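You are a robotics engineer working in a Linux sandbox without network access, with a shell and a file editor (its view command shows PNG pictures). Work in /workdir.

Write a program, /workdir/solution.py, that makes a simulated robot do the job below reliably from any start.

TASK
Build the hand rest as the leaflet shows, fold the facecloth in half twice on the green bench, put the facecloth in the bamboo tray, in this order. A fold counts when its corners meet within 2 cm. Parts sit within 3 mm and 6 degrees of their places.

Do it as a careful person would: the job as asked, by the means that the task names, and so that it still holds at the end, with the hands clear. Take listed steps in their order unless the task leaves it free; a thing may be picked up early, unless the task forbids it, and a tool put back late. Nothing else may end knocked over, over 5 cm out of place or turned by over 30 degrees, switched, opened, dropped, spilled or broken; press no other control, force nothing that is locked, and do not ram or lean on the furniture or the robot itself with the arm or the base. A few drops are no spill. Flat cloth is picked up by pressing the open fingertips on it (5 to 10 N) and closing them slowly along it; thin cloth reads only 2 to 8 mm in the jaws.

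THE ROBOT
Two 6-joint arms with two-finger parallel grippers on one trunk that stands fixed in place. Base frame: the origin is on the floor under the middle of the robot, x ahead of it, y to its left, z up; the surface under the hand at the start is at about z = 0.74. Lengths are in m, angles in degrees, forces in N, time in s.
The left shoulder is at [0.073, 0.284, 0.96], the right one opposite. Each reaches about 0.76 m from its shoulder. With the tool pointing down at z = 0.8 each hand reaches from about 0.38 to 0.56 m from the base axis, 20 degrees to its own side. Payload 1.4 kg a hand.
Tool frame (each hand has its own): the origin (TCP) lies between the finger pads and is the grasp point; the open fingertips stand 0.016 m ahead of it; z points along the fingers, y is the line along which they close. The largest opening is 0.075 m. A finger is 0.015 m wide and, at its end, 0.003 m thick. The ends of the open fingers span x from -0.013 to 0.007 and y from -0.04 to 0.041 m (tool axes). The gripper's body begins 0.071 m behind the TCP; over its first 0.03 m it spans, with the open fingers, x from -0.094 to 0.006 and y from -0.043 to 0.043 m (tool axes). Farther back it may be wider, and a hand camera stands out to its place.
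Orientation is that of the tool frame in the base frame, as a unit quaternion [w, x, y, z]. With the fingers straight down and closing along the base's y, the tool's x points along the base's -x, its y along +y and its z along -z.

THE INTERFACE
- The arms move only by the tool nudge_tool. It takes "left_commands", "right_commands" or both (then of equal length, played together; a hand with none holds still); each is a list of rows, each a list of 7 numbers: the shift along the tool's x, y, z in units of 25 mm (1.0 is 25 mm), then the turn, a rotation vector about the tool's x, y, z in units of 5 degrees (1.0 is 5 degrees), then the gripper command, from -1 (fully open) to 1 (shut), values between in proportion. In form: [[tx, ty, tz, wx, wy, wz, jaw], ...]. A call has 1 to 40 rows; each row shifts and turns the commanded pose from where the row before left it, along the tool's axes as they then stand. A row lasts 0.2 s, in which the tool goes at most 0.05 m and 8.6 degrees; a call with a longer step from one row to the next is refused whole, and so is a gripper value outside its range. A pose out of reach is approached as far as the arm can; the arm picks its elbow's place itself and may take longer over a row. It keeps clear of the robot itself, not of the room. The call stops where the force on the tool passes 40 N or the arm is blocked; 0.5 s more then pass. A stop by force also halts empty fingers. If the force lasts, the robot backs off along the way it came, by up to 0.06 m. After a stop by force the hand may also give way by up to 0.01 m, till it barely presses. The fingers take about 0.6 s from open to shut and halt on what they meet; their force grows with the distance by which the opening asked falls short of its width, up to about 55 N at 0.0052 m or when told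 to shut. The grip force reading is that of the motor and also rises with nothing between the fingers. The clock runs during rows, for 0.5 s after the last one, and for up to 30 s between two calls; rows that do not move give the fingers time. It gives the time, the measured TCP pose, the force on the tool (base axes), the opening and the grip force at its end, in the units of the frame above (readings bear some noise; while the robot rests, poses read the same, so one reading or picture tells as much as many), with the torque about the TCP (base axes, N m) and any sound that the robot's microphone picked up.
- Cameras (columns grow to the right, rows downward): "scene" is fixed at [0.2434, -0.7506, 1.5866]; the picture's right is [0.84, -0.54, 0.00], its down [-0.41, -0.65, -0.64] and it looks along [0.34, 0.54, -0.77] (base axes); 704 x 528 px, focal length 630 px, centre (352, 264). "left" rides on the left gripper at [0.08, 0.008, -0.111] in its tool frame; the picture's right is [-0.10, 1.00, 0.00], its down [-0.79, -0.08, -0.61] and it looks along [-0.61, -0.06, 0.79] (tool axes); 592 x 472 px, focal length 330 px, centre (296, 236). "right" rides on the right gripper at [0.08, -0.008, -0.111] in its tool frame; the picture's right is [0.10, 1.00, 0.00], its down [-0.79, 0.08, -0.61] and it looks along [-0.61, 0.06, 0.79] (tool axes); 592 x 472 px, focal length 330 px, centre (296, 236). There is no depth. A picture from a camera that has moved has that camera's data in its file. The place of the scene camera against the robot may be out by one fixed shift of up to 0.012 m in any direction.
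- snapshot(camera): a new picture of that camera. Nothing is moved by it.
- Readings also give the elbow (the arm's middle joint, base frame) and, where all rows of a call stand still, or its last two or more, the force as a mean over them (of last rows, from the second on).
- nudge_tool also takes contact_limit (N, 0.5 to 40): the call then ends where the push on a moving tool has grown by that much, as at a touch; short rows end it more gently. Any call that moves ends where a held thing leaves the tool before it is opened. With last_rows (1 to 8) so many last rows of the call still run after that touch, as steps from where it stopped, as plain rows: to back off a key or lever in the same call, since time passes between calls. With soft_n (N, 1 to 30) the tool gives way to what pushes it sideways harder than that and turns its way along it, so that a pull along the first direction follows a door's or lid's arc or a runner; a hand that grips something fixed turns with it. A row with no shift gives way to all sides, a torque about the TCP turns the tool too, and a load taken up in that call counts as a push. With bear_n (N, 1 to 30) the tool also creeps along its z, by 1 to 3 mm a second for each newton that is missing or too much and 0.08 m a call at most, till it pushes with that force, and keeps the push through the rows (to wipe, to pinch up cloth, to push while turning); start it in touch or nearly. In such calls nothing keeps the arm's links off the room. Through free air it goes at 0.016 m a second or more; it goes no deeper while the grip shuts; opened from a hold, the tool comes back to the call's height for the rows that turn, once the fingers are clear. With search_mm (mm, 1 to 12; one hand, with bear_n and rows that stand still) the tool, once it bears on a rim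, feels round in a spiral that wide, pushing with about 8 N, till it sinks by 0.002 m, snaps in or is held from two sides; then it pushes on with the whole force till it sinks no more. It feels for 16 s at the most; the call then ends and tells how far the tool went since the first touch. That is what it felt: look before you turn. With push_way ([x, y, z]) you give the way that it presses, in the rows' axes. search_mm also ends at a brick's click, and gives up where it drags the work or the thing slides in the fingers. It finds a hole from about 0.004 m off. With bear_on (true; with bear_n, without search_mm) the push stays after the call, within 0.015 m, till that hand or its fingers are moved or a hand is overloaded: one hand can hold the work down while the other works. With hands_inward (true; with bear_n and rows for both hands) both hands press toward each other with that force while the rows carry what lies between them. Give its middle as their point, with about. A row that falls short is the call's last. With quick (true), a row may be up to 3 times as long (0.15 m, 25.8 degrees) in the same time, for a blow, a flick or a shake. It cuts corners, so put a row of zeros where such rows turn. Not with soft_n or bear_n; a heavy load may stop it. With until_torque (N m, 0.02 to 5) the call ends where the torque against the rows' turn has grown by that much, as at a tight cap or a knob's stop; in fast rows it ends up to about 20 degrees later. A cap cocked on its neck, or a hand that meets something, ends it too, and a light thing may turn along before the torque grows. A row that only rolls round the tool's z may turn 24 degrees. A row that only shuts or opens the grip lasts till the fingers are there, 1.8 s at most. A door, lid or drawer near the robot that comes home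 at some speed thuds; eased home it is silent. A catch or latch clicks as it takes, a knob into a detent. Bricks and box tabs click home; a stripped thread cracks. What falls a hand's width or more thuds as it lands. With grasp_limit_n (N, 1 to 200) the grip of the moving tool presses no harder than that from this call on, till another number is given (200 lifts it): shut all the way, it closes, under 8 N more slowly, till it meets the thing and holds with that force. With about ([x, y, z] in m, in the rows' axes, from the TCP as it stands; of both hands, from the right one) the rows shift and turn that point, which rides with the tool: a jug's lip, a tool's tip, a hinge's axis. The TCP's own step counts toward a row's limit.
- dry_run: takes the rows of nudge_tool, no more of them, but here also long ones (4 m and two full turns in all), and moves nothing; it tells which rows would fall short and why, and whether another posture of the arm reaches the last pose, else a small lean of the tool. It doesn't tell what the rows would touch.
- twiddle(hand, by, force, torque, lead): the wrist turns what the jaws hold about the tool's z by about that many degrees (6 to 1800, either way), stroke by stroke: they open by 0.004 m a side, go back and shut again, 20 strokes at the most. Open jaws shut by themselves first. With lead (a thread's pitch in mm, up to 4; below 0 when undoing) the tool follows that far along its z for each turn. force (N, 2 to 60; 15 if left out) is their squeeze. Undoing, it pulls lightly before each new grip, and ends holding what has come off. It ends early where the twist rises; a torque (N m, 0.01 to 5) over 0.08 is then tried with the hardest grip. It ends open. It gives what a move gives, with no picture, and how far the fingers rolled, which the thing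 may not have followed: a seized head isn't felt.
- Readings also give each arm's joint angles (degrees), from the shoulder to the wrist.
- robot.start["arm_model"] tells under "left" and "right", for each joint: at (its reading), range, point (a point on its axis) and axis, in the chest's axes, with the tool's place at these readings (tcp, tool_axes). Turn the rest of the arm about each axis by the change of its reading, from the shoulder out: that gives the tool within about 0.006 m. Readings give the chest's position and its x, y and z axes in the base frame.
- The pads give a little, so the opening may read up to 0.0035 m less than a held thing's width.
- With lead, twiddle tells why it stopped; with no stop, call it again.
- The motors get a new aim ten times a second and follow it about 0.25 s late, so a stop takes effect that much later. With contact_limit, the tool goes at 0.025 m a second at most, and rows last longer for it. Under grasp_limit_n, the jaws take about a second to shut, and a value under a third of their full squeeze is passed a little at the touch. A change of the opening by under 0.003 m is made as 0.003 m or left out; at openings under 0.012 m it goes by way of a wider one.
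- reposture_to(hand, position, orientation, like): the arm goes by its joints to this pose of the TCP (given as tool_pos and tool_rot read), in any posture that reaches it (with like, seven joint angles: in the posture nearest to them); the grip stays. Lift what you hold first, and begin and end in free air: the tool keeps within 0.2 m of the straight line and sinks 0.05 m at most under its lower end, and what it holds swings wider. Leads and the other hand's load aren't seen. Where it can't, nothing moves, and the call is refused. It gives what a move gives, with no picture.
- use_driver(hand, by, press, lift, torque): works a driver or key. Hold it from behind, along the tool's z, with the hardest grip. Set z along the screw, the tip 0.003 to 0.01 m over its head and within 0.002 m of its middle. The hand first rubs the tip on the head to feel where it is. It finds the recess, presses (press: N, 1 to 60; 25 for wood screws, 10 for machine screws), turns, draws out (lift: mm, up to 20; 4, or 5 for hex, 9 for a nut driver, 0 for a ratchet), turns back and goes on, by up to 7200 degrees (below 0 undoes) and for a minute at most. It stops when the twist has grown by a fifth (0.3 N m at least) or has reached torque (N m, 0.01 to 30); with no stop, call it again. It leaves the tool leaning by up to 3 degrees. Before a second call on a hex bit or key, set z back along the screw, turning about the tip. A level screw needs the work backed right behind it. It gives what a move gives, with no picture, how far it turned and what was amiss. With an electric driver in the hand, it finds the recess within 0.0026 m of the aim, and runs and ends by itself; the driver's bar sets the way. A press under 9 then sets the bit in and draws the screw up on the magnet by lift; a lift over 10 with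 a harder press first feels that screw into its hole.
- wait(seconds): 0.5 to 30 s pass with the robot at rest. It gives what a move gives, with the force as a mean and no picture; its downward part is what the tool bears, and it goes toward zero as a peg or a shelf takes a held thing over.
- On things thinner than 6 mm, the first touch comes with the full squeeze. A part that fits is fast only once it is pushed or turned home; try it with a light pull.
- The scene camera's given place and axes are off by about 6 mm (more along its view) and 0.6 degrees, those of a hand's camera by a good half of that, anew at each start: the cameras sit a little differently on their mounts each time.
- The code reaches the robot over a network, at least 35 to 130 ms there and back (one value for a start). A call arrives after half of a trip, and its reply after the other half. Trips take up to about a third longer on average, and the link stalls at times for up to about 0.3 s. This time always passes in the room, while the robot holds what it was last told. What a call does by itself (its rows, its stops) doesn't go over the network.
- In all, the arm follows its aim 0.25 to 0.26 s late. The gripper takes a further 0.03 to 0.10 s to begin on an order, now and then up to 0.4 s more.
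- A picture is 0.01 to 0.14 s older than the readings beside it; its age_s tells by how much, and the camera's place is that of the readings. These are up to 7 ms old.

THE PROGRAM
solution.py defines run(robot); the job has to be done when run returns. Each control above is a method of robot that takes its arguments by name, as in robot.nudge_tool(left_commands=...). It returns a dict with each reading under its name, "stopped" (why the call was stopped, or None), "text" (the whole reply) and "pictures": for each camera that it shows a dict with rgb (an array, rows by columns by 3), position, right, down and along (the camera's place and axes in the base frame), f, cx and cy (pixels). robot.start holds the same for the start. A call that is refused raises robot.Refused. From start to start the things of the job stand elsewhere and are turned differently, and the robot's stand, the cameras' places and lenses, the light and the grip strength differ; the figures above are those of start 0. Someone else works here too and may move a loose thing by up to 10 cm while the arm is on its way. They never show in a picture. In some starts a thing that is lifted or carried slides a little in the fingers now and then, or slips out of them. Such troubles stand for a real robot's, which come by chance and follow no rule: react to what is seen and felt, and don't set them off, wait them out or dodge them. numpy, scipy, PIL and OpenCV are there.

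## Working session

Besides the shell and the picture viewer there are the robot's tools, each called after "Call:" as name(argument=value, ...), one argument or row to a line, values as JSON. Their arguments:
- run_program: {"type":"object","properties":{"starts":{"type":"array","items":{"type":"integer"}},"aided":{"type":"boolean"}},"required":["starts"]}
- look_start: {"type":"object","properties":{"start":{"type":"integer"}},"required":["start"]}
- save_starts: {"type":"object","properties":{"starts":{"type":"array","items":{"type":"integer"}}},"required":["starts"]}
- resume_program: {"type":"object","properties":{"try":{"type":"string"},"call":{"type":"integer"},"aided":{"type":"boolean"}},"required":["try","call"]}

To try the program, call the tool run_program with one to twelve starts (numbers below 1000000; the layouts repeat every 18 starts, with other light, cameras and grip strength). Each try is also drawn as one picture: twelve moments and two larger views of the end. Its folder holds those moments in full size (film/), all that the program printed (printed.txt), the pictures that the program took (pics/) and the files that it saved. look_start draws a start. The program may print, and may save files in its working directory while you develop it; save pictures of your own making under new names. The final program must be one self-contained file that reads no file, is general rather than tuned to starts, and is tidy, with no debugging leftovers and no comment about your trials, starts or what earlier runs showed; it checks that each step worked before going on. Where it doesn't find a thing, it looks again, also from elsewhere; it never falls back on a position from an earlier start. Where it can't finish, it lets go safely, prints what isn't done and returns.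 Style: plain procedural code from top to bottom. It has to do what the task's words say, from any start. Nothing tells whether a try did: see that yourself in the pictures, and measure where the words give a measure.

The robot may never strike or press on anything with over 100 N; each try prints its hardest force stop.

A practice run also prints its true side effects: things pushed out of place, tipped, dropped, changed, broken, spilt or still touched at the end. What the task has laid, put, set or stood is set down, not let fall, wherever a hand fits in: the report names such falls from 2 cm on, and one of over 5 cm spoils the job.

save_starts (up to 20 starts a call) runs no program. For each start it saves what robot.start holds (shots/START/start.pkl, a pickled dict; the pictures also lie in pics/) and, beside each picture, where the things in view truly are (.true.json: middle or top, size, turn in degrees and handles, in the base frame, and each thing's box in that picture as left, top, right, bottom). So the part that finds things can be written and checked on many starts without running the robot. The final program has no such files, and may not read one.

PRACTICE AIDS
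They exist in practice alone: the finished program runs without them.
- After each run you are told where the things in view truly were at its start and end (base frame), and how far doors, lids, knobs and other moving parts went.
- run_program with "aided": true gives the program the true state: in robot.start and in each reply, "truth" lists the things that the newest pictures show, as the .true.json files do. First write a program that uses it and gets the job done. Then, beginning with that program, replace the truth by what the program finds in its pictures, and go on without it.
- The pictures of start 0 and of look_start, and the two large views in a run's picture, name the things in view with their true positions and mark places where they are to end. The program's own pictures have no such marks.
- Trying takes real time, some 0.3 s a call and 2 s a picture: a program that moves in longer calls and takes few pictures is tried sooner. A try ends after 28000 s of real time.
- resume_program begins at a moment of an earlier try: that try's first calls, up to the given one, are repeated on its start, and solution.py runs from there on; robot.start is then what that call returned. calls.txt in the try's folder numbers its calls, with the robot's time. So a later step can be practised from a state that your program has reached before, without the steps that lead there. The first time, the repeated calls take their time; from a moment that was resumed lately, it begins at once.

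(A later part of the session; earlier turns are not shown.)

```bash
cd /workdir && cat src/a_base.py
```

```text
import cv2
import numpy as np
from scipy import ndimage
from scipy.optimize import least_squares
from scipy.spatial.transform import Rotation

UP = np.array([0.0, 0.0, 1.0])
HANDS = ("left", "right")
MAX_OPENING = 0.075
TIP = 0.016
S = {}


class Unfinished(Exception):
    """A step that could not be brought about."""


# ---------------------------------------------------------------- geometry

def unit(v):
    v = np.asarray(v, float)
    return v / max(np.linalg.norm(v), 1e-12)


def wrap(angle, period=360.0):
    return (angle + period / 2) % period - period / 2


def way(heading):
    return np.array([np.cos(np.radians(heading)), np.sin(np.radians(heading)), 0.0])


def heading_of(v):
    return float(np.degrees(np.arctan2(v[1], v[0])))


def turn(axis, degrees):
    return Rotation.from_rotvec(unit(axis) * np.radians(degrees)).as_matrix()


def ramp(value, zero, one):
    return np.clip((value - zero) / (one - zero), 0, 1)


def rotvec(R):
    return Rotation.from_matrix(R).as_rotvec()


def frame(R, p):
    T = np.eye(4)
    T[:3, :3] = R
    T[:3, 3] = p
    return T


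def inverse(T):
    return frame(T[:3, :3].T, -T[:3, :3].T @ T[:3, 3])


def apply(T, points):
    return np.asarray(points, float) @ T[:3, :3].T + T[:3, 3]


def shifted(T, v):
    return frame(T[:3, :3], T[:3, 3] + v)


def nudge(x):
    """The pose for a shift and a rotation vector."""
    return frame(Rotation.from_rotvec(x[3:]).as_matrix(), x[:3])


def offset(A, B):
    """The shift and rotation vector, in A's axes, that lead to B."""
    D = inverse(A) @ B
    return np.concatenate([D[:3, 3], rotvec(D[:3, :3])])


def spread(*sizes):
    """Covariance of a pose from its three shifts (m) and three turns (degrees)."""
    return np.diag((np.concatenate([sizes[:3], np.radians(sizes[3:])]) + 1e-7) ** 2)


def blend(A, B, s):
    R = A[:3, :3] @ Rotation.from_rotvec(s * rotvec(A[:3, :3].T @ B[:3, :3])).as_matrix()
    return frame(R, (1 - s) * A[:3, 3] + s * B[:3, 3])


def down_pose(p, heading, pitch=0.0, roll=0.0):
    """Fingers down, camera looking along heading; pitch swings the tips that way, roll to its left."""
    ahead, left = way(heading), way(heading + 90)
    R = np.column_stack([-ahead, left, -UP])
    return frame(turn(ahead, roll) @ turn(left, -pitch) @ R, p)


# ---------------------------------------------------------------- arm model

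def read_arm_model(start):
    chest = frame(np.array(start["chest axes"]).T, start["chest position"])
    S["arm"] = {}
    for hand in HANDS:
        model = start["arm_model"][hand]
        P, A, at = apply(chest, model["point"]), np.array(model["axis"]), model["at"]
        wrist = P[5] + A[5] * np.dot(P[6] - P[5], A[5])
        upper, fore = P[3] - P[1], P[4] - P[3]
        bend = np.degrees(np.arccos(np.dot(unit(upper), unit(fore))))
        S["arm"][hand] = dict(
            base=np.array([P[0][0], P[0][1], P[1][2]]), offset=np.linalg.norm((P[1] - P[0])[:2]),
            links=[np.linalg.norm(v) for v in (upper, fore, wrist - P[4])],
            wrist=np.array(model["tool_axes"]) @ (wrist - apply(chest, model["tcp"])),
            kink=at[3] - bend, range=np.array(model["range"])[[0, 1, 3, 4, 5, 6]], sign=A[0][2])


def joints(hand, T):
    """Joint angles for a tool pose and the length by which the arm could still stretch."""
    arm = S["arm"][hand]
    l1, l2, l3 = arm["links"]
    z = T[:3, 2]
    w = apply(T, arm["wrist"]) - arm["base"]
    azimuth = heading_of(w)
    out, side = way(azimuth), way(azimuth + 90)
    slope = np.arctan2(z @ out, z[2]) % (2 * np.pi)
    r = w @ out - arm["offset"] - l3 * np.sin(slope)
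    h = w[2] - l3 * np.cos(slope)
    d = np.hypot(r, h)
    bend = np.arccos(np.clip((d * d - l1 * l1 - l2 * l2) / (2 * l1 * l2), -1, 1))
    q2 = np.degrees(np.arctan2(r, h) - np.arctan2(l2 * np.sin(bend), l1 + l2 * np.cos(bend)))
    q3 = np.degrees(bend) + arm["kink"]
    q5 = 90 - np.degrees(np.arcsin(np.clip(z @ side, -1, 1))) * arm["sign"]
    y0 = unit(side - z * (z @ side))
    q6 = np.degrees(np.arctan2(np.cross(y0, T[:3, 1]) @ z, y0 @ T[:3, 1])) * arm["sign"]
    return np.array([azimuth * arm["sign"], q2, q3, np.degrees(slope) - q2 - q3, q5, q6]), l1 + l2 - d


def tool_at(hand, q):
    """The tool pose for these joint angles."""
    arm = S["arm"][hand]
    out, side = way(q[0] * arm["sign"]), way(q[0] * arm["sign"] + 90)
    slopes = np.radians([q[1], q[1] + q[2] - arm["kink"], q[1] + q[2] + q[3]])
    links = np.outer(np.sin(slopes), out) + np.outer(np.cos(slopes), UP)
    swing = np.radians(90 - q[4]) * arm["sign"]
    z = np.cos(swing) * links[2] + np.sin(swing) * side
    y = turn(z, q[5] * arm["sign"]) @ unit(side - z * (z @ side))
    R = np.column_stack([np.cross(y, z), y, z])
    return frame(R, arm["base"] + arm["offset"] * out + arm["links"] @ links - R @ arm["wrist"])


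def joint_axes(hand, T):
    """A point on each joint's axis and its direction, with the tool at T."""
    arm = S["arm"][hand]
    l1, l2, l3 = arm["links"]
    q = joints(hand, T)[0]
    out, side = way(q[0] * arm["sign"]), way(q[0] * arm["sign"] + 90)
    link = lambda angle: np.sin(np.radians(angle)) * out + np.cos(np.radians(angle)) * UP
    shoulder, wrist = arm["base"] + arm["offset"] * out, apply(T, arm["wrist"])
    last = link(q[1] + q[2] + q[3])
    points = [arm["base"], shoulder, shoulder + l1 * link(q[1]), wrist - l3 * last, wrist, wrist]
    return np.array(points), np.array([UP, side, side, side, np.cross(side, last), T[:3, 2]])


def bent(hand, T, angles):
    """The tool's pose once the joints have turned on by these angles (radians)."""
    points, axes = joint_axes(hand, T)
    for point, R in zip(points[::-1], Rotation.from_rotvec(axes * angles[:, None]).as_matrix()[::-1]):
        T = frame(R, point - R @ point) @ T
    return T


# ---------------------------------------------------------------- moving

def take(reply):
    S["now"] = reply
    return reply


def pose(hand):
    w, x, y, z = S["now"][hand + "_tool_rot"]
    return frame(Rotation.from_quat([x, y, z, w]).as_matrix(), S["now"][hand + "_tool_pos"])


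def opening(hand):
    return S["now"][hand + "_opening"]


def jaw_value(width):
    return float(np.clip(1 - 2 * width / MAX_OPENING, -1, 1))


def row(A, B, width):
    D = inverse(A) @ B
    return [*map(float, D[:3, 3] / 0.025), *map(float, np.degrees(rotvec(D[:3, :3])) / 5), jaw_value(width)]


def play(paths, widths=None, **options):
    """Run each hand through its list of commanded poses, one a row."""
    rows = {}
    for hand, path in paths.items():
        asked = np.broadcast_to((widths or {}).get(hand, S["jaw"][hand]), len(path))
        rows[hand] = [row(A, B, w) for A, B, w in zip([S["aim"][hand]] + list(path), path, asked)]
        S["jaw"][hand] = float(asked[-1])
    count = len(next(iter(rows.values())))
    for i in range(0, count, 40):
        reply = take(S["robot"].nudge_tool(**{h + "_commands": r[i:i + 40] for h, r in rows.items()}, **options))
        reply["short"] = "out of reach" in reply["text"]
        if reply["stopped"] or reply["short"]:
            log_cut(reply)  #dev
            break
    for hand, path in paths.items():
        S["aim"][hand] = pose(hand) if reply["stopped"] or reply["short"] or options.get("bear_n") else path[-1]
    return reply


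def route(legs, speed, spin=30.0):
    """For each hand, poses along straight legs through its goals, in step with each other and eased at both ends."""
    knots = {hand: [S["aim"][hand]] + list(goals) for hand, goals in legs.items()}
    times = np.max([[max(np.linalg.norm(B[:3, 3] - A[:3, 3]) / speed, np.degrees(np.linalg.norm(offset(A, B)[3:])) / spin, 1e-6)
                     for A, B in zip(poses, poses[1:])] for poses in knots.values()], axis=0)
    ends = np.concatenate([[0], np.cumsum(times)])
    n = int(np.ceil(ends[-1] / 0.2)) + 2
    steps = np.minimum(np.minimum(np.arange(n) + 1, n - np.arange(n)), 2.0) ** 1.3
    stages = np.interp(np.cumsum(steps) / steps.sum() * ends[-1], ends, np.arange(len(ends)) - 1e-9)
    return {hand: [blend(poses[int(s)], poses[int(s) + 1], s % 1) for s in stages] for hand, poses in knots.items()}


def sweep(hand, A, B):
    """Poses from A to B with the joints turning evenly."""
    a, b = joints(hand, A)[0], joints(hand, B)[0]
    return [tool_at(hand, a + s * (b - a)) for s in np.linspace(0, 1, int(np.abs(b - a).max() / 8) + 3)[1:-1]] + [B]


def move(hand, *goals, speed=0.18, width=None, **options):
    return play(route({hand: goals}, speed), None if width is None else {hand: width}, **options)


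def set_jaws(hand, width, rows=1, **options):
    widths = np.linspace(S["jaw"][hand], width, rows + 1)[1:]
    return play({hand: [S["aim"][hand]] * rows}, {hand: widths}, **options)


def begin(robot):
    S.clear()
    S["robot"] = robot
    take(robot.start)
    read_arm_model(robot.start)
    S["aim"] = {hand: pose(hand) for hand in HANDS}
    S["jaw"] = {hand: MAX_OPENING for hand in HANDS}
```

```bash
cd /workdir && cat src/b_edges.py src/c_things.py src/d_calib.py
```

```text
# ---------------------------------------------------------------- pictures

# Outer and inner outline of one finger in the tool frame (y counted outward from its pad), and the gripper's body.
FINGER_OUT = np.array([[0.0054, 0.0028, 0.0145], [0.0058, 0.0075, -0.0131], [0.006, 0.0185, -0.0397], [0.006, 0.023, -0.071]])
FINGER_IN = np.array([[0.0051, 0.0005, 0.0146], [-0.0052, 0.0004, 0.0148], [-0.0172, 0.0002, 0.0006],
                      [-0.0369, 0.0015, -0.0219], [-0.066, 0.0, -0.060]])
PALM = np.array([[x, y, z] for x in (-0.094, 0.008) for y in (-0.048, 0.048) for z in (-0.068, -0.095)])


def view_of(picture):
    R = Rotation.from_matrix(np.column_stack([picture["right"], picture["down"], picture["along"]])).as_matrix()
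    rgb = np.ascontiguousarray(picture["rgb"]).astype(np.uint8)
    smooth = cv2.GaussianBlur(rgb.astype(np.float32), (0, 0), 0.8)
    return dict(rgb=rgb, smooth=smooth + 12, T=frame(R, picture["position"]), f=picture["f"],
                centre=np.array([picture["cx"], picture["cy"]]) - 0.5, free=np.ones(rgb.shape[:2], np.uint8))


def mask_gripper(view, mount, width):
    """Mark what a hand's own gripper hides from its camera."""
    own = dict(view, T=mount)
    pieces = [np.vstack([FINGER_OUT[:2], FINGER_IN[:3]]), np.vstack([FINGER_OUT[1:], FINGER_IN[2:]])]
    hidden = np.zeros_like(view["free"])
    for points in [PALM] + [(p + [0, width / 2, 0]) * [1, side, 1] for p in pieces for side in (-1, 1)]:
        cv2.fillConvexPoly(hidden, cv2.convexHull(np.round(project(own, points)).astype(np.int32)), 1)
    view["free"] = 1 - cv2.dilate(hidden, np.ones((7, 7), np.uint8))


def project(view, points):
    c = apply(inverse(view["T"]), points)
    return view["centre"] + view["f"] * c[..., :2] / np.maximum(c[..., 2:], 0.01)


def on_plane(view, pixels, z):
    """Where the rays through these pixels meet the level plane at height z."""
    d = (np.asarray(pixels, float) - view["centre"]) / view["f"]
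    rays = np.concatenate([d, np.ones_like(d[..., :1])], -1) @ view["T"][:3, :3].T
    return view["T"][:3, 3] + rays * ((z - view["T"][2, 3]) / np.minimum(rays[..., 2:], -1e-3))


def sample(image, pixels, nearest=False):
    pixels = np.asarray(pixels, np.float32)
    flat = pixels.reshape(-1, 2)
    padded = np.zeros((-(-max(len(flat), 1) // 1024) * 1024, 2), np.float32)
    padded[:len(flat)] = np.clip(flat, -3000, 3000)
    out = cv2.remap(image, padded.reshape(-1, 1024, 2), None, cv2.INTER_NEAREST if nearest else cv2.INTER_LINEAR,
                    borderMode=cv2.BORDER_CONSTANT if nearest else cv2.BORDER_REPLICATE)
    return out.reshape((-1,) + image.shape[2:])[:len(flat)].reshape(pixels.shape[:-1] + image.shape[2:])


# ---------------------------------------------------------------- fitting shapes to edges

SCALES = (7, 5, 3.5, 2.5, 1.5, 1.0)


def ring(size, radius, z, centre=(0, 0), step=0.005):
    """Points round a rounded rectangle, with their outward normals."""
    a, b = size[0] / 2 - radius, size[1] / 2 - radius
    points, normals = [], []
    for k, (corner, length) in enumerate((((a, b), 2 * a), ((-a, b), 2 * b), ((-a, -b), 2 * a), ((a, -b), 2 * b))):
        count = int(round(radius * np.pi / 2 / step * 1.5))
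        for angle in 90 * k + (np.arange(count) + 0.5) * 90 / max(count, 1):
            points.append(np.array([*corner, z]) + radius * way(angle))
            normals.append(way(angle))
        count = int(length / step)
        for s in (np.arange(count) + 0.5) * length / max(count, 1):
            points.append(np.array([*corner, z]) + radius * way(90 * k + 90) + s * way(90 * k + 180))
            normals.append(way(90 * k + 90))
    return np.array(points) + [*centre, 0], np.array(normals)


def edge(outline, facing=0, bright=0, tangents=None):
    """Edge points. facing: the side of the wall that must face the camera (0: any); bright: the lighter side."""
    points, normals = outline
    return dict(p=points, n=normals, t=np.cross(UP, normals) if tangents is None else tangents,
                facing=np.full(len(points), facing), bright=np.full(len(points), bright))


def join(*edges):
    return {key: np.concatenate([e[key] for e in edges]) for key in edges[0]}


def walk(corners, step):
    """Evenly spaced points along a chain of corners, and the chain's direction at each."""
    legs = np.diff(corners, axis=0)
    lengths = np.maximum(np.linalg.norm(legs, axis=1), 1e-9)
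    ends = np.concatenate([[0], np.cumsum(lengths)])
    s = np.arange(step / 2, ends[-1], step)
    k = np.searchsorted(ends, s, side="right") - 1
    tangents = legs[k] / lengths[k, None]
    return corners[k] + (s - ends[k])[:, None] * tangents, tangents


def silhouette(surface, eye, step=0.003):
    """Edge points of a convex body as seen from eye."""
    ahead = -unit(eye)
    side = unit(np.cross(ahead, np.eye(3)[np.argmin(np.abs(ahead))]))
    rays = surface - eye
    flat = rays @ np.column_stack([side, np.cross(ahead, side)]) / np.maximum(rays @ ahead, 1e-3)[:, None]
    hull = cv2.convexHull(flat.astype(np.float32), returnPoints=False)[:, 0]
    points, tangents = walk(surface[np.append(hull, hull[0])], step)
    normals = np.cross(tangents, points - eye)
    normals *= (np.sign((normals * points).sum(1)) / np.linalg.norm(normals, axis=1))[:, None]
    return edge((points, normals), tangents=tangents)


def finger_edges(width):
    parts = []
    for side in (-1, 1):
        for corners, outward in ((FINGER_OUT[:3], 1), (FINGER_IN[:4], -1)):
            points, tangents = walk((corners + [0, width / 2, 0]) * [1, side, 1], 0.0025)
            parts.append(edge((points, np.tile([0.0, side * outward, 0.0], (len(points), 1))), 0, 1, tangents))
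    return join(*parts)


def behind(view, points, T, size, margin=0.002):
    """Which points the box with this middle and size hides from the camera."""
    local, eye = apply(inverse(T), points), apply(inverse(T), view["T"][:3, 3])
    half = np.array(size) / 2 + [margin, margin, 0]
    d = eye - local
    d[np.abs(d) < 1e-9] = 1e-9
    t0, t1 = (-half - local) / d, (half - local) / d
    return np.maximum(np.minimum(t0, t1).max(1), 0.004) < np.minimum(np.maximum(t0, t1).min(1), 1)


def seen_edges(view, edges, T, blockers=()):
    """The edge points in plain view: place, picture point, picture normal and lighter side."""
    if callable(edges):
        edges = edges(apply(inverse(T), view["T"][:3, 3]))
    X = apply(T, edges["p"])
    to_eye = view["T"][:3, 3] - X
    normal = edges["n"] @ T[:3, :3].T
    facing = (to_eye * normal).sum(1) / np.linalg.norm(to_eye, axis=1) * edges["facing"]
    u = project(view, X)
    along = project(view, X + 0.001 * edges["t"] @ T[:3, :3].T) - u
    across = np.column_stack([along[:, 1], -along[:, 0]]) / np.maximum(np.linalg.norm(along, axis=1), 1e-9)[:, None]
    across *= np.where(((project(view, X + 0.001 * normal) - u) * across).sum(1) < 0, -1, 1)[:, None]
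    keep = ((edges["facing"] == 0) | (facing > 0.1)) & (to_eye @ view["T"][:3, 2] < -0.03)
    for side in (-3, 3):
        keep &= sample(view["free"], u + side * across, nearest=True) > 0
    for B, size in blockers:
        keep &= ~behind(view, X, B, size)
    return X[keep], u[keep], across[keep], edges["bright"][keep]


def edge_strength(view, u, across, bright, reach):
    """Offsets along each normal and how much of an edge there is at each, from 0 to 1."""
    offsets = np.arange(-reach - 1, reach + 1.1, 0.5)
    along = np.column_stack([-across[:, 1], across[:, 0]])
    line = u[:, None] + offsets[None, :, None] * across[:, None]
    profile = sum(sample(view["smooth"], line + s * along[:, None]) for s in (-2, -0.7, 0.7, 2)) / 4
    step = np.log(profile[:, 4:] / profile[:, :-4])
    light = step.mean(2)
    colour = np.linalg.norm(step - light[..., None], axis=2)
    light = np.where(light * bright[:, None] < 0, 0.3 * light, light)
    size = np.hypot(light, 2.0 * colour)
    slope = size * (profile[:, 4:] + profile[:, :-4]).mean(2)
    crest = slope / np.maximum(ndimage.maximum_filter1d(slope, 7, axis=1), 1e-6)
    free = sample(view["free"], line[:, 2:-2], nearest=True)
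    return offsets[2:-2], size ** 2 / (size ** 2 + 0.07 ** 2) * crest ** 8 * free


def fit_edges(view, edges, T, doubt, blockers=(), scales=SCALES, home=None):
    """Move a shape from T till its edges lie on the picture's. doubt: the covariance of its pose about home.
    Gives the pose, the covariance left, the number of edge points in view and the share that match."""
    home = T if home is None else home
    stiff = np.linalg.inv(doubt)
    for scale in scales:
        X, u, across, bright = seen_edges(view, edges, T, blockers)
        if len(X) < 8:
            return dict(T=T, doubt=doubt, share=0.0, count=len(X))
        offsets, strength = edge_strength(view, u, across, bright, int(3 * scale + 2))
        local = apply(inverse(T), X)
        motions = [*np.eye(3), *(np.cross(axis, local) for axis in np.eye(3))]
        J = np.column_stack([((project(view, apply(T, local + 1e-5 * m)) - u) * across).sum(1) / 1e-5 for m in motions])
        away, x = offset(home, T), np.zeros(6)
        for _ in range(8):
            weights = strength * np.exp(-0.5 * ((offsets - (J @ x)[:, None]) / scale) ** 2)
            total = weights.sum(1)
            target = (weights * offsets).sum(1) / np.maximum(total, 1e-9)
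            w = total / (total + 0.6) / (3 * scale ** 2)
            firmness = J.T @ (J * w[:, None]) + stiff
            x = np.linalg.solve(firmness, J.T @ (w * target) - stiff @ away)
        share = float((strength * (np.abs(offsets - (J @ x)[:, None]) < 1.0)).max(1).mean())
        T = T @ nudge(x)
    return dict(T=T, doubt=np.linalg.inv(firmness), share=share, count=len(X))


def best_fit(view, edges, T, doubt, blockers=(), tries=6, enough=0.85, lengthwise=(), hop=0.0):
    """fit_edges, begun anew from other likely poses while the match is poor; finely from these steps along its x.
    With hop, the best fit is also tried that far to each side, where it may have taken one line for its neighbour."""
    root, dice, fits = np.linalg.cholesky(doubt), np.random.default_rng(0), []

    def attempt(start, scales):
        fit = fit_edges(view, edges, start, doubt, blockers, scales, T)
        away = np.linalg.solve(root, offset(T, fit["T"]))
        fits.append(dict(fit, merit=fit["share"] - (away @ away + 40) / (4 * fit["count"] + 40)))
        return max(fits, key=lambda fit: fit["merit"])

    starts = [(root @ dice.normal(size=6) * (k > 0), SCALES) for k in range(tries + 1)]
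    starts[1:1] = [(root[:, 0] * step, SCALES[3:]) for step in lengthwise]
    for x, scales in starts:
        best = attempt(T @ nudge(x), scales)
        if best["share"] > enough:
            break
    for heading in range(0, 360 * (hop > 0), 90):
        best = attempt(best["T"] @ frame(np.eye(3), hop * way(heading)), SCALES[2:])
    return best


def top_view(view, z, low, high, step):
    """The picture laid out on the level plane at height z (rows along x, columns along y), and what of it is seen."""
    grid = np.stack(np.meshgrid(np.arange(low[0], high[0], step), np.arange(low[1], high[1], step), [z], indexing="ij"), -1)[:, :, 0]
    pixels, rays = project(view, grid), grid - view["T"][:3, 3]
    steep = (rays @ view["T"][:3, 2] > 0.02) & (-rays[..., 2] > 0.4 * np.linalg.norm(rays, axis=2))
    return grid, pixels, (sample(view["free"], pixels, nearest=True) > 0) & steep


# ---------------------------------------------------------------- the kit (each frame in the middle of its part)

BENCH_Z = 0.74
TRAY_SIZE = (0.235, 0.286, 0.022)
WELL_SIZE, WELL_MIDDLE, WELL_FLOOR = (0.219, 0.209), (0.0, -0.031), -0.004
HOLES, HOLE_WIDTH = ((-0.0697, 0.1105), (0.0697, 0.1105)), 0.0243
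POCKETS, POCKET_SIZE = ((-0.0507, 0.0), (0.0507, 0.0)), (0.0813, 0.0396)
SIZE = dict(leg=(0.0228, 0.0228, 0.070), bridge=(0.198, 0.0495, 0.019), cushion=(0.080, 0.038, 0.024))

TRAY_EDGES = join(
    edge(ring(TRAY_SIZE[:2], 0.0115, 0.0099)), edge(ring((0.234, 0.2855), 0.0115, -0.011), facing=1),
    edge(ring(WELL_SIZE, 0.006, 0.0098, WELL_MIDDLE), bright=1),
    *[edge(ring((HOLE_WIDTH, HOLE_WIDTH), HOLE_WIDTH / 2, 0.0095, hole), bright=1) for hole in HOLES])
TOP_EDGES = dict(bridge=join(*[edge(ring(POCKET_SIZE, 0.0, 0.008, pocket, 0.003), bright=1) for pocket in POCKETS]),
                 cushion=edge(ring(SIZE["cushion"][:2], 0.003, -0.007, step=0.003), facing=1, bright=-1))


def body(size, layers):
    """Points on a convex part, from its layers: height, inset and corner radius."""
    angles = [way(a) for a in np.arange(0, 360, 10) + 5]
    return np.array([np.sign(d) * [size[0] / 2 - inset - r, size[1] / 2 - inset - r, 0] + r * d + z * UP
                     for z, inset, r in layers for d in angles])


SURFACE = dict(
    leg=body(SIZE["leg"], [(s * z, inset, 0.0114 - inset) for s in (-1, 1) for z, inset in ((0.035, 0.0015), (0.0335, 0))]),
    bridge=body(SIZE["bridge"], [(-0.0095, 0, 0.005), (0.0088, 0, 0.005), (0.0095, 0.0007, 0.0043)]),
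    cushion=body(SIZE["cushion"], [(-0.0115, 0.0002, 0.003), (-0.007, 0, 0.003), (0.006, 0.0006, 0.006),
                                   (0.009, 0.0015, 0.005), (0.011, 0.004, 0.003), (0.0117, 0.007, 0.0)]))


def edges_of(kind, squeeze=1.0):
    """The edges of a part as a function of the eye's place; squeeze: the share of its width left in a grip."""
    scale = np.array([1.0, squeeze, 1.0])

    def edges(eye):
        outline = silhouette(SURFACE[kind] * scale, eye, 0.002 if kind == "leg" else 0.003)
        if kind in TOP_EDGES and eye[2] > 0.02:
            return join(outline, dict(TOP_EDGES[kind], p=TOP_EDGES[kind]["p"] * scale))
        return outline
    return edges


# The places in the order of the leaflet: the part, its middle in the tray's frame and how deep it sinks in.
SEATS = [("leg", (*HOLES[0], 0.031), 0.015), ("leg", (*HOLES[1], 0.031), 0.015), ("bridge", (0.0, HOLES[0][1], 0.065), 0.0105),
         ("cushion", (POCKETS[0][0], HOLES[0][1], 0.081), 0.0055), ("cushion", (POCKETS[1][0], HOLES[0][1], 0.081), 0.0055)]
TRAY_BOXES = [((0, 0.108, 0), (0.235, 0.070, 0.022)), ((0, -0.139, 0), (0.235, 0.008, 0.022)), ((0, 0, -0.0075), (0.235, 0.286, 0.007)),
              ((-0.1135, 0, 0), (0.008, 0.286, 0.022)), ((0.1135, 0, 0), (0.008, 0.286, 0.022))]
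REST_BOX = ((0.0, HOLES[0][1], 0.041), (*SIZE["bridge"][:2], 0.104))


# ---------------------------------------------------------------- where the hands truly are
# A Kalman filter keeps, for each arm, the errors of its joint readings, of its base, of its camera's mount and
# a rest that changes with the posture; and the tray's place. Every picture of the tray improves them.

JOINTS, BASE, MOUNT, REST = slice(0, 6), slice(6, 9), slice(9, 15), slice(15, 21)
ARM = dict(left=slice(0, 21), right=slice(21, 42))
TRAY = slice(42, 45)
REST_DOUBT = spread(0.0015, 0.0015, 0.0015, 0.3, 0.3, 0.3)
FIT_DOUBT = spread(0.0003, 0.0003, 0.0004, 0.12, 0.12, 0.05)


def true_pose(hand, T, x=None):
    """Where the tool is when it reads T."""
    x = (S["x"] if x is None else x)[ARM[hand]]
    T, rest = bent(hand, T, x[JOINTS]), nudge(x[REST])
    return frame(rest[:3, :3] @ T[:3, :3], T[:3, 3] + x[BASE] + rest[:3, 3])


def reading_for(hand, goal):
    """What the tool reads when it truly is at goal."""
    T = goal
    for _ in range(3):
        T = goal @ inverse(true_pose(hand, T)) @ T
    return T


def here(hand):
    return true_pose(hand, pose(hand))


def mount(hand, x=None):
    return S["mount"][hand] @ nudge((S["x"] if x is None else x)[ARM[hand]][MOUNT])


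def tray(x=None):
    px, py, yaw = (S["x"] if x is None else x)[TRAY]
    return frame(turn(UP, np.degrees(yaw)), [px, py, BENCH_Z + TRAY_SIZE[2] / 2])


def loosen(part, doubt, keep=1.0):
    """Let a part of the filter's state fade toward zero and grow less sure."""
    S["x"][part] *= keep
    S["P"][part, :] *= keep
    S["P"][:, part] *= keep
    S["P"][part, part] += doubt


def sensitivity(place, x):
    """How the pose place(x) changes with each entry of the state."""
    T = place(x)
    return np.column_stack([offset(T, place(x + 1e-6 * e)) / 1e-6 for e in np.eye(len(x))])


def learn(view, edges, place, blockers=(), start=None, need=0.6, hop=0.0, tries=10):
    """Fit a shape whose pose in the camera should be place(state); a good fit improves the state."""
    x, P = S["x"], S["P"]
    H = sensitivity(place, x)
    doubt, T = H @ P @ H.T + FIT_DOUBT, view["T"] @ place(x)
    fit = best_fit(view, edges, T, doubt, blockers, tries, max(0.85, need), hop=hop) if start is None else \
        fit_edges(view, edges, start, doubt, blockers, (2.5, 1.5, 1.0), T)
    fit["good"] = fit["share"] > need and fit["count"] >= 40
    if fit["good"]:
        gain = P @ H.T @ np.linalg.inv(doubt)
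        error = offset(T, fit["T"])
        wanted = place(x) @ nudge(H @ gain @ error + offset(T @ nudge(error), fit["T"]))
        S["x"] = x + gain @ error
        S["x"] = S["x"] + gain @ offset(place(S["x"]), wanted)
        S["P"] = P - gain @ (doubt - fit["doubt"]) @ gain.T
    return fit


def start_filter(start):
    arm_doubt = np.concatenate([np.full(6, np.radians(2.3)) ** 2, np.full(3, 0.008) ** 2,
                                np.diag(spread(0.002, 0.002, 0.0035, 0.2, 0.2, 0.2)), np.diag(REST_DOUBT)])
    S["x"], S["P"] = np.zeros(45), np.diag(np.concatenate([arm_doubt, arm_doubt, np.ones(3)]))
    S["mount"] = {hand: inverse(pose(hand)) @ view_of(start["pictures"][hand])["T"] for hand in HANDS}
    S["looked"], S["fingers seen"] = {hand: pose(hand) for hand in HANDS}, {hand: False for hand in HANDS}


def placed(view):
    """Give a hand's picture the best known place of its camera."""
    view["tool"] = true_pose(view["hand"], view["read"])
    view["T"] = view["tool"] @ mount(view["hand"])
    return view


def hand_view(hand, picture):
    moved = offset(S["looked"][hand], pose(hand))
    keep = np.exp(-np.linalg.norm(moved[:3]) / 0.25 - np.linalg.norm(moved[3:]) / 1.2 - 0.01)
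    first = ARM[hand].start
    loosen(slice(first + REST.start, first + REST.stop), (1 - keep ** 2) * REST_DOUBT, keep)
    S["looked"][hand] = pose(hand)
    view = dict(view_of(picture), hand=hand, read=pose(hand))
    if not S["fingers seen"][hand] and opening(hand) > 0.07:
        S["fingers seen"][hand] = learn(dict(view, T=S["mount"][hand]), finger_edges(opening(hand)),
                                        lambda x: inverse(mount(hand, x)), need=0.9)["good"]
    mask_gripper(view, mount(hand), opening(hand))
    return placed(view)


def look(hand):
    return hand_view(hand, S["robot"].snapshot(camera=hand)["pictures"][hand])


def see_tray(view, blockers=(), start=None, need=0.7, tries=10):
    """Fit the tray in a hand's picture and learn from it."""
    hand = view["hand"]
    loosen(TRAY, np.diag([0.0002, 0.0002, 0.001]) ** 2)
    fit = learn(view, TRAY_EDGES, lambda x: inverse(true_pose(hand, view["read"], x) @ mount(hand, x)) @ tray(x),
                blockers, start, need, 0.007, tries)
    placed(view)
    return fit


def feel_bench(hand, height):
    """Learn from fingertips that bear on something at this height."""
    def tip_height(x):
        return apply(true_pose(hand, pose(hand), x), [0, 0, TIP])[2]
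    H = np.array([tip_height(S["x"] + 1e-6 * e) - tip_height(S["x"]) for e in np.eye(len(S["x"]))]) / 1e-6
    gain = S["P"] @ H / (H @ S["P"] @ H + 0.004 ** 2)
    S["x"] = S["x"] + gain * (height - tip_height(S["x"]))
    S["P"] = S["P"] - np.outer(gain, H @ S["P"])
```

```bash
cd /workdir && cat src/e_find.py src/f_reach.py
```

```text
# ---------------------------------------------------------------- finding the tray and the parts

def tray_guesses(view, count=8, step=0.004):
    """Likely poses of the tray, by sliding its outline over the picture as seen from above."""
    grid, pixels, seen = top_view(view, BENCH_Z + TRAY_SIZE[2], (0.0, -0.85), (0.9, 0.85), step)
    flat = cv2.GaussianBlur(np.log(sample(view["smooth"], pixels)), (0, 0), 0.6)
    gx, gy = np.gradient(flat, axis=(0, 1))
    lines = ((gx + 1j * gy) ** 2).sum(2)
    lines *= ndimage.binary_erosion(seen, iterations=2) / (np.abs(lines) + 0.01)
    green = ramp(flat[..., 1] - flat[..., 0], 0, 0.08) * seen
    layers = [cv2.GaussianBlur(a.astype(np.float32), (0, 0), 1.2) for a in (lines.real, lines.imag, seen, green)]
    upper = TRAY_EDGES["facing"] == 0
    inside = np.array([[x, y, 0] for x in np.linspace(-0.1, 0.1, 7) for y in np.linspace(-0.125, 0.125, 7)])
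    found = []
    for yaw in range(0, 360, 4):
        R = turn(UP, yaw)
        normals = (TRAY_EDGES["n"][upper] @ R.T @ [1, 1j, 0]) ** 2
        sums = []
        for layer, points, weights in zip(layers, [TRAY_EDGES["p"][upper]] * 3 + [inside], (normals.real, normals.imag, 1, 1)):
            kernel = np.zeros((95, 95), np.float32)
            np.add.at(kernel, tuple(np.round((points @ R.T)[:, :2] / step + 47).astype(int).T), weights)
            sums.append(cv2.filter2D(layer, -1, kernel, borderType=cv2.BORDER_CONSTANT))
        score = (sums[0] + sums[1] - 3 * sums[3]) / (sums[2] + 120)
        at = np.unravel_index(score.argmax(), score.shape)
        found.append((score[at], yaw, grid[at] - UP * TRAY_SIZE[2] / 2))
    guesses = []
    for _, yaw, p in sorted(found, key=lambda f: -f[0]):
        if all(abs(wrap(yaw - a)) > 6 or np.linalg.norm(p - b) > 0.015 for a, b in guesses):
            guesses.append((yaw, p))
    return [frame(turn(UP, yaw), p) for yaw, p in guesses[:count]]


def search_tray(view):
    """The best fit of the tray anywhere in a picture whose camera's place is only roughly known."""
    doubt = spread(0.01, 0.01, 0.012, 3.5, 3.5, 3.0)
    fits = [best_fit(view, TRAY_EDGES, guess, doubt, [(guess @ part["T"], np.add(SIZE[part["kind"]], 0.01)) for part in S["built"].values()], 3)
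            for guess in tray_guesses(view)]
    return max(fits, key=lambda fit: fit["merit"])


def tints(pixels):
    """Redness, yellowness and brightness, as logarithms."""
    r, g, b = np.moveaxis(np.log(pixels), -1, 0)
    return np.stack([r - g, g - b, g], -1)


def note_bamboo(view):
    """Keep the colour of the tray's deck, against which the parts' colours are judged."""
    spots = apply(tray(), [[x, y, 0.011] for x in np.linspace(-0.1, 0.1, 21) for y in (0.082, 0.09, 0.13, 0.137)])
    pixels = project(view, spots)
    seen = sample(view["free"], pixels, nearest=True) > 0
    for B, size in part_boxes():
        seen &= ~behind(view, spots, B, size)
    if seen.sum() > 20:
        S["bamboo"][view["hand"]] = np.median(tints(sample(view["smooth"], pixels[seen])), axis=0)


def likeness(view, kind):
    """How much each pixel has the colour of this kind of part, from 0 to 1."""
    if kind not in view:
        red, yellow, light = np.moveaxis(tints(view["smooth"]) - S["bamboo"][view["hand"]], -1, 0)
        brown = red - 0.65 * yellow
        view[kind] = dict(
            leg=ramp(yellow, 0.10, 0.25),
            bridge=ramp(brown, 0.07, 0.14) * ramp(brown, 0.5, 0.4) * ramp(light, 0.2, -0.1),
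            cushion=ramp(yellow, -0.10, -0.20) * ramp(red, -0.34, -0.28) * ramp(brown, 0.22, 0.14) * ramp(light, -1.0, -0.6),
        )[kind].astype(np.float32)
    return view[kind]


def colour_match(view, kind, T, blockers):
    """By how much the part's colour is stronger within its outline than round it; 0 if little of it is in view."""
    points = silhouette(SURFACE[kind], apply(inverse(T), view["T"][:3, 3]))
    means = []
    for spots in (np.vstack([points["p"] * 0.4, points["p"] * 0.75]), points["p"] + 0.005 * points["n"]):
        spots = apply(T, spots)
        pixels = project(view, spots)
        seen = sample(view["free"], pixels, nearest=True) > 0
        for B, size in blockers:
            seen &= ~behind(view, spots, B, size)
        if seen.mean() < 0.25:
            return 0.0
        means.append(sample(likeness(view, kind), pixels[seen]).mean())
    return float(means[0] - means[1])


def floor_under(p):
    """Height of what a part rests on here: the tray's well, its rim and deck, or the bench."""
    local = apply(inverse(tray()), p)[:2]
    if (np.abs(local - WELL_MIDDLE) < np.array(WELL_SIZE) / 2).all():
        return tray()[2, 3] + WELL_FLOOR
    return BENCH_Z + TRAY_SIZE[2] * (np.abs(local) < np.array(TRAY_SIZE[:2]) / 2).all()


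def in_axes(R, doubt):
    """A covariance given in outer axes, in the axes of a part that is turned by R."""
    M = np.kron(np.eye(2), R.T)
    return M @ doubt @ M.T


def fit_part(view, kind, T, doubt, blockers):
    """Fit a part near T (doubt in the base's axes); its merit counts both outline and colour."""
    fit = best_fit(view, edges_of(kind), T, in_axes(T[:3, :3], doubt), blockers, 3, 0.92, (0, -0.8, 0.8, -1.6, 1.6))
    fit["colour"] = colour_match(view, kind, fit["T"], blockers)
    fit["good"] = fit["count"] >= 25 and fit["share"] > 0.45 and fit["colour"] > 0.35 and fit["share"] + fit["colour"] > 1.1
    fit["merit"] += fit["colour"]
    return fit


def paint_boxes(image, view, boxes, value):
    for B, size in boxes:
        corners = apply(B, np.array(np.meshgrid(*[(-s / 2, s / 2) for s in size])).reshape(3, -1).T)
        if apply(inverse(view["T"]), corners)[:, 2].min() > 0.02:
            cv2.fillConvexPoly(image, cv2.convexHull(np.clip(project(view, corners), -3000, 3000).astype(np.int32)), value)


def find_parts(view, kind, blockers):
    """All loose parts of this kind in the picture, standing or lying."""
    like = likeness(view, kind) * view["free"]
    paint_boxes(like, view, blockers, 0)
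    votes = (2 * like - 1) * view["free"]
    count, _, stats, middles = cv2.connectedComponentsWithStats(
        cv2.morphologyEx((like > 0.5).astype(np.uint8), cv2.MORPH_OPEN, np.ones((7, 7), np.uint8)))
    found = []
    for k in np.argsort(-stats[1:, 4])[:8] + 1:
        spot = on_plane(view, middles[k], BENCH_Z + 0.02)
        area = stats[k, 4] * (np.linalg.norm(spot - view["T"][:3, 3]) / view["f"]) ** 2
        if np.linalg.norm(spot - tray()[:3, 3]) > 0.33 or spot[0] < 0.17 or not 0.1 < area / (max(SIZE[kind]) * SIZE[kind][1]) < 5:
            continue
        fits = []
        for R0 in (np.eye(3), turn([0, 1, 0] if kind == "leg" else [1, 0, 0], 90)):
            height = np.abs(R0[2]) @ SIZE[kind] / 2
            options = [best_cover(view, votes, kind, turn(UP, yaw) @ R0, height, middles[k])
                       for yaw in (range(0, 180, 10) if kind != "leg" or R0[2, 2] < 0.5 else [0])]
            T = max(options, key=lambda option: option[0])[1]
            fits.append(fit_part(view, kind, T, spread(0.005, 0.005, 0.001, 0.5, 0.5, 6), blockers))
            fits[-1]["merit"] += 0.25 * R0[2, 2]
        found.append(max(fits, key=lambda fit: fit["merit"]))
        found[-1]["merit"] += 0.4 * (floor_under(found[-1]["T"][:3, 3]) > BENCH_Z)
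        log('   cand', kind, [(round(f['share'], 2), round(f['colour'], 2), f['count'], mm(apply(inverse(tray()), f['T'][:3, 3])).tolist()) for f in fits]) if S.get('verbose') else 0  #dev
    kept = []
    for fit in sorted(found, key=lambda fit: -fit["merit"]):
        if fit["good"] and fit["share"] + fit["colour"] > 1.25 and all(np.linalg.norm(fit["T"][:3, 3] - T[:3, 3]) > max(SIZE[kind]) * 0.4 for T in kept):
            kept.append(fit["T"])
    return kept


def best_cover(view, votes, kind, R, height, pixel):
    """Slide a part's outline over the votes near a pixel; gives the votes that it gathers at best, and its pose."""
    def resting(at):
        return frame(R, on_plane(view, at, floor_under(on_plane(view, at, BENCH_Z + 0.015 + height)) + height))
    coloured = SURFACE[kind][(SURFACE[kind] @ R[2] > 0) | (kind != "cushion")]
    hull = cv2.convexHull((project(view, apply(resting(pixel), coloured)) - pixel).astype(np.float32) / 2)
    reach = int(min(np.abs(hull).max(), 150)) + 2
    shape = np.zeros((2 * reach + 1, 2 * reach + 1), np.float32)
    cv2.fillConvexPoly(shape, np.round(hull + reach).astype(np.int32), 1)
    near = np.arange(-int(1.6 * reach), int(1.6 * reach) + 1) * 2.0
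    sums = cv2.matchTemplate(sample(votes, np.stack(np.meshgrid(near, near), -1) + pixel, nearest=True), shape, cv2.TM_CCORR)
    _, most, _, at = cv2.minMaxLoc(sums)
    return most, resting(pixel + near[np.array(at) + reach])


def part_boxes(but=None):
    """Pose and size of each known part that is not in a hand."""
    return [(tray() @ part["T"], SIZE[part["kind"]]) for part in S["loose"] + list(S["built"].values()) if part is not but]


# ---------------------------------------------------------------- moving among things

def box_points(low, high, step):
    grid = np.stack(np.meshgrid(*[np.linspace(a, b, int((b - a) / step) + 2) for a, b in zip(low, high)]), -1).reshape(-1, 3)
    return grid[(np.isclose(grid, low) | np.isclose(grid, high)).any(1)]


FINGER_POINTS = np.vstack([FINGER_OUT[:1], FINGER_IN[:2], walk(FINGER_OUT, 0.008)[0], walk(FINGER_IN, 0.008)[0]])
BODY_POINTS = np.vstack([box_points((-0.094, -0.055, -0.10), (0.008, 0.055, -0.071), 0.022),
                         box_points((-0.08, -0.036, -0.21), (-0.008, 0.036, -0.13), 0.04),
                         box_points((0.03, -0.025, -0.135), (0.10, 0.025, -0.095), 0.03)])


def gripper_points(width):
    finger = FINGER_POINTS + [0, width / 2, 0]
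    return np.vstack([finger, finger * [1, -1, 1], BODY_POINTS])


OPEN_GRIPPER = gripper_points(MAX_OPENING)


def slack(hand, T):
    """Degrees left to the nearest joint stop; a nearly straight arm and the robot's own stand count as stops."""
    arm, (q, stretch), points = S["arm"][hand], joints(hand, T), apply(T, OPEN_GRIPPER)
    q = q - np.degrees(S["x"][ARM[hand]][JOINTS]) * [arm["sign"], 1, 1, 1, arm["sign"], arm["sign"]]
    stand = np.maximum(np.maximum(points[:, 0] - 0.167, points[:, 2] - 0.877), np.abs(points[:, 1]) - 0.425).min()
    column = np.linalg.norm(points[:, :2] - arm["base"][:2], axis=1).min() - 0.078
    elbow = 150 + 16 * ramp(T[2, 3], 0.9, 0.84) - q[2]
    return min((q - arm["range"][:, 0]).min(), (arm["range"][:, 1] - q).min(), elbow, 1000 * min(stretch - 0.008, stand, column))


def within_reach(hand, T):
    """T, with the tool leaning outward as little as the arm needs to get there."""
    axis = way(heading_of(T[:3, 3] - S["arm"][hand]["base"]) - 90)
    options = [frame(turn(axis, lean) @ T[:3, :3], T[:3, 3]) for lean in range(0, 43, 3)]
    return max(options, key=lambda P: min(slack(hand, P), 3.0))


def rest_box():
    """The room that the finished hand rest takes up."""
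    return tray() @ frame(np.eye(3), REST_BOX[0]), REST_BOX[1]


def obstacles(but=None):
    if not S["bamboo"]:
        return []
    parts = [rest_box()] if len(S["built"]) == len(SEATS) else part_boxes(but)
    return parts + [(tray() @ frame(np.eye(3), middle), size) for middle, size in TRAY_BOXES]


def gap_to(points, B, size):
    gap = np.abs((points - B[:3, 3]) @ B[:3, :3]) - np.array(size) / 2
    return (np.linalg.norm(np.maximum(gap, 0), axis=1) + np.minimum(gap.max(1), 0)).min()


def clearance(points, boxes):
    """The least distance from these points to the boxes and the bench."""
    return min([points[:, 2].min() - BENCH_Z] + [gap_to(points, *box) for box in boxes])


def go(hand, *goals, **options):
    """Straight legs to true poses."""
    return move(hand, *[reading_for(hand, goal) for goal in goals], **options)


def travel(hand, goal, load=None, width=None, speed=0.2, but=None):
    """Rise as little as is needed to clear everything, swing over, and come down to goal."""
    boxes, points = obstacles(but), gripper_points(max(S["jaw"][hand], opening(hand), width or 0))
    if S["cloth"]:
        boxes.append((frame(np.eye(3), S["cloth"]["middle"]), (0.36, 0.36, 0.07)))
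    points = points if load is None else np.vstack([points, load])
    for _ in range(3):
        start = here(hand)
        for height in np.arange(min(start[2, 3], goal[2, 3]), 1.2, 0.01):
            A, B = (within_reach(hand, shifted(T, UP * (height - T[2, 3]))) if height > T[2, 3] else T for T in (start, goal))
            path = sweep(hand, A, B)
            checks = [blend(P, Q, s) for P, Q in zip([A] + path, path) for s in (0, 0.5, 1)]
            if all(clearance(apply(T, points), boxes) > 0.014 for T in checks):
                break
        A, B = reading_for(hand, A), reading_for(hand, B)
        if height > start[2, 3] and width and start[2, 3] < BENCH_Z + 0.06:
            move(hand, A, speed=speed)
        reply = move(hand, *[A][:int(height > start[2, 3])], *sweep(hand, A, B), speed=speed, width=width)
        if not (reply["short"] or reply["stopped"]) or np.linalg.norm(pose(hand)[:3, 3] - B[:3, 3]) < 0.02:
            return go(hand, goal, speed=speed) if height > goal[2, 3] else reply
    return reply


def correct(hand, goal):
    """Add what the soft arm still lacks of goal to its command."""
    miss = offset(pose(hand), reading_for(hand, goal))
    return move(hand, S["aim"][hand] @ nudge(miss), speed=0.06)


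def settle(hand, goal, within=0.0012, tries=3):
    for _ in range(tries):
        miss = offset(here(hand), goal)
        if np.linalg.norm(miss[:3]) + 0.04 * np.linalg.norm(miss[3:]) < within or correct(hand, goal)["stopped"]:
            break


def ease_off(hand):
    """Take the push off what the hand bears on: a stop on touch sets its command to where it is."""
    for _ in range(3):
        if move(hand, shifted(S["aim"][hand], -0.008 * UP), speed=0.02, contact_limit=0.5)["stopped"]:
            break


def rise(hand, height, speed=0.08):
    """Lift straight up by at least about this much."""
    top = pose(hand)[2, 3] + height
    for _ in range(4):
        if pose(hand)[2, 3] < top - 0.006:
            reply = move(hand, shifted(S["aim"][hand], (top - pose(hand)[2, 3]) * UP), speed=speed)
            if reply["stopped"] or reply["short"]:
                break


def vantage(hand, target, distance, swing=0.0):
    """A pose from which the hand's camera sees target above the fingers, or as near to one as the arm gets."""
    base, options = S["arm"][hand]["base"], []
    for more in np.arange(0, 0.3, 0.03):
        for pitch in range(-20, 45, 5):
            T = down_pose([0, 0, 0], heading_of(target - base) + swing, pitch)
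            T = shifted(T, target - apply(T @ S["mount"][hand], (distance + more) * unit([0, -0.27, 1])))
            room = min(slack(hand, T) - 8, 500 * (np.linalg.norm((T[:3, 3] - base)[:2]) - 0.16), 500 * (T[0, 3] - 0.16))
            options.append((abs(pitch) + 300 * more - 20 * min(room, 0), T))
    return min(options, key=lambda option: option[0])[1]


def parking(hand):
    base = S["arm"][hand]["base"]
    heading = 45 * np.sign(base[1])
    return down_pose(base * [1, 1, 0] + 0.24 * way(heading) + 0.97 * UP, heading)


def park(hand):
    if np.linalg.norm(here(hand)[:3, 3] - parking(hand)[:3, 3]) > 0.04:
        travel(hand, parking(hand), width=MAX_OPENING, speed=0.25)


def other(hand):
    return HANDS[1 - HANDS.index(hand)]
```

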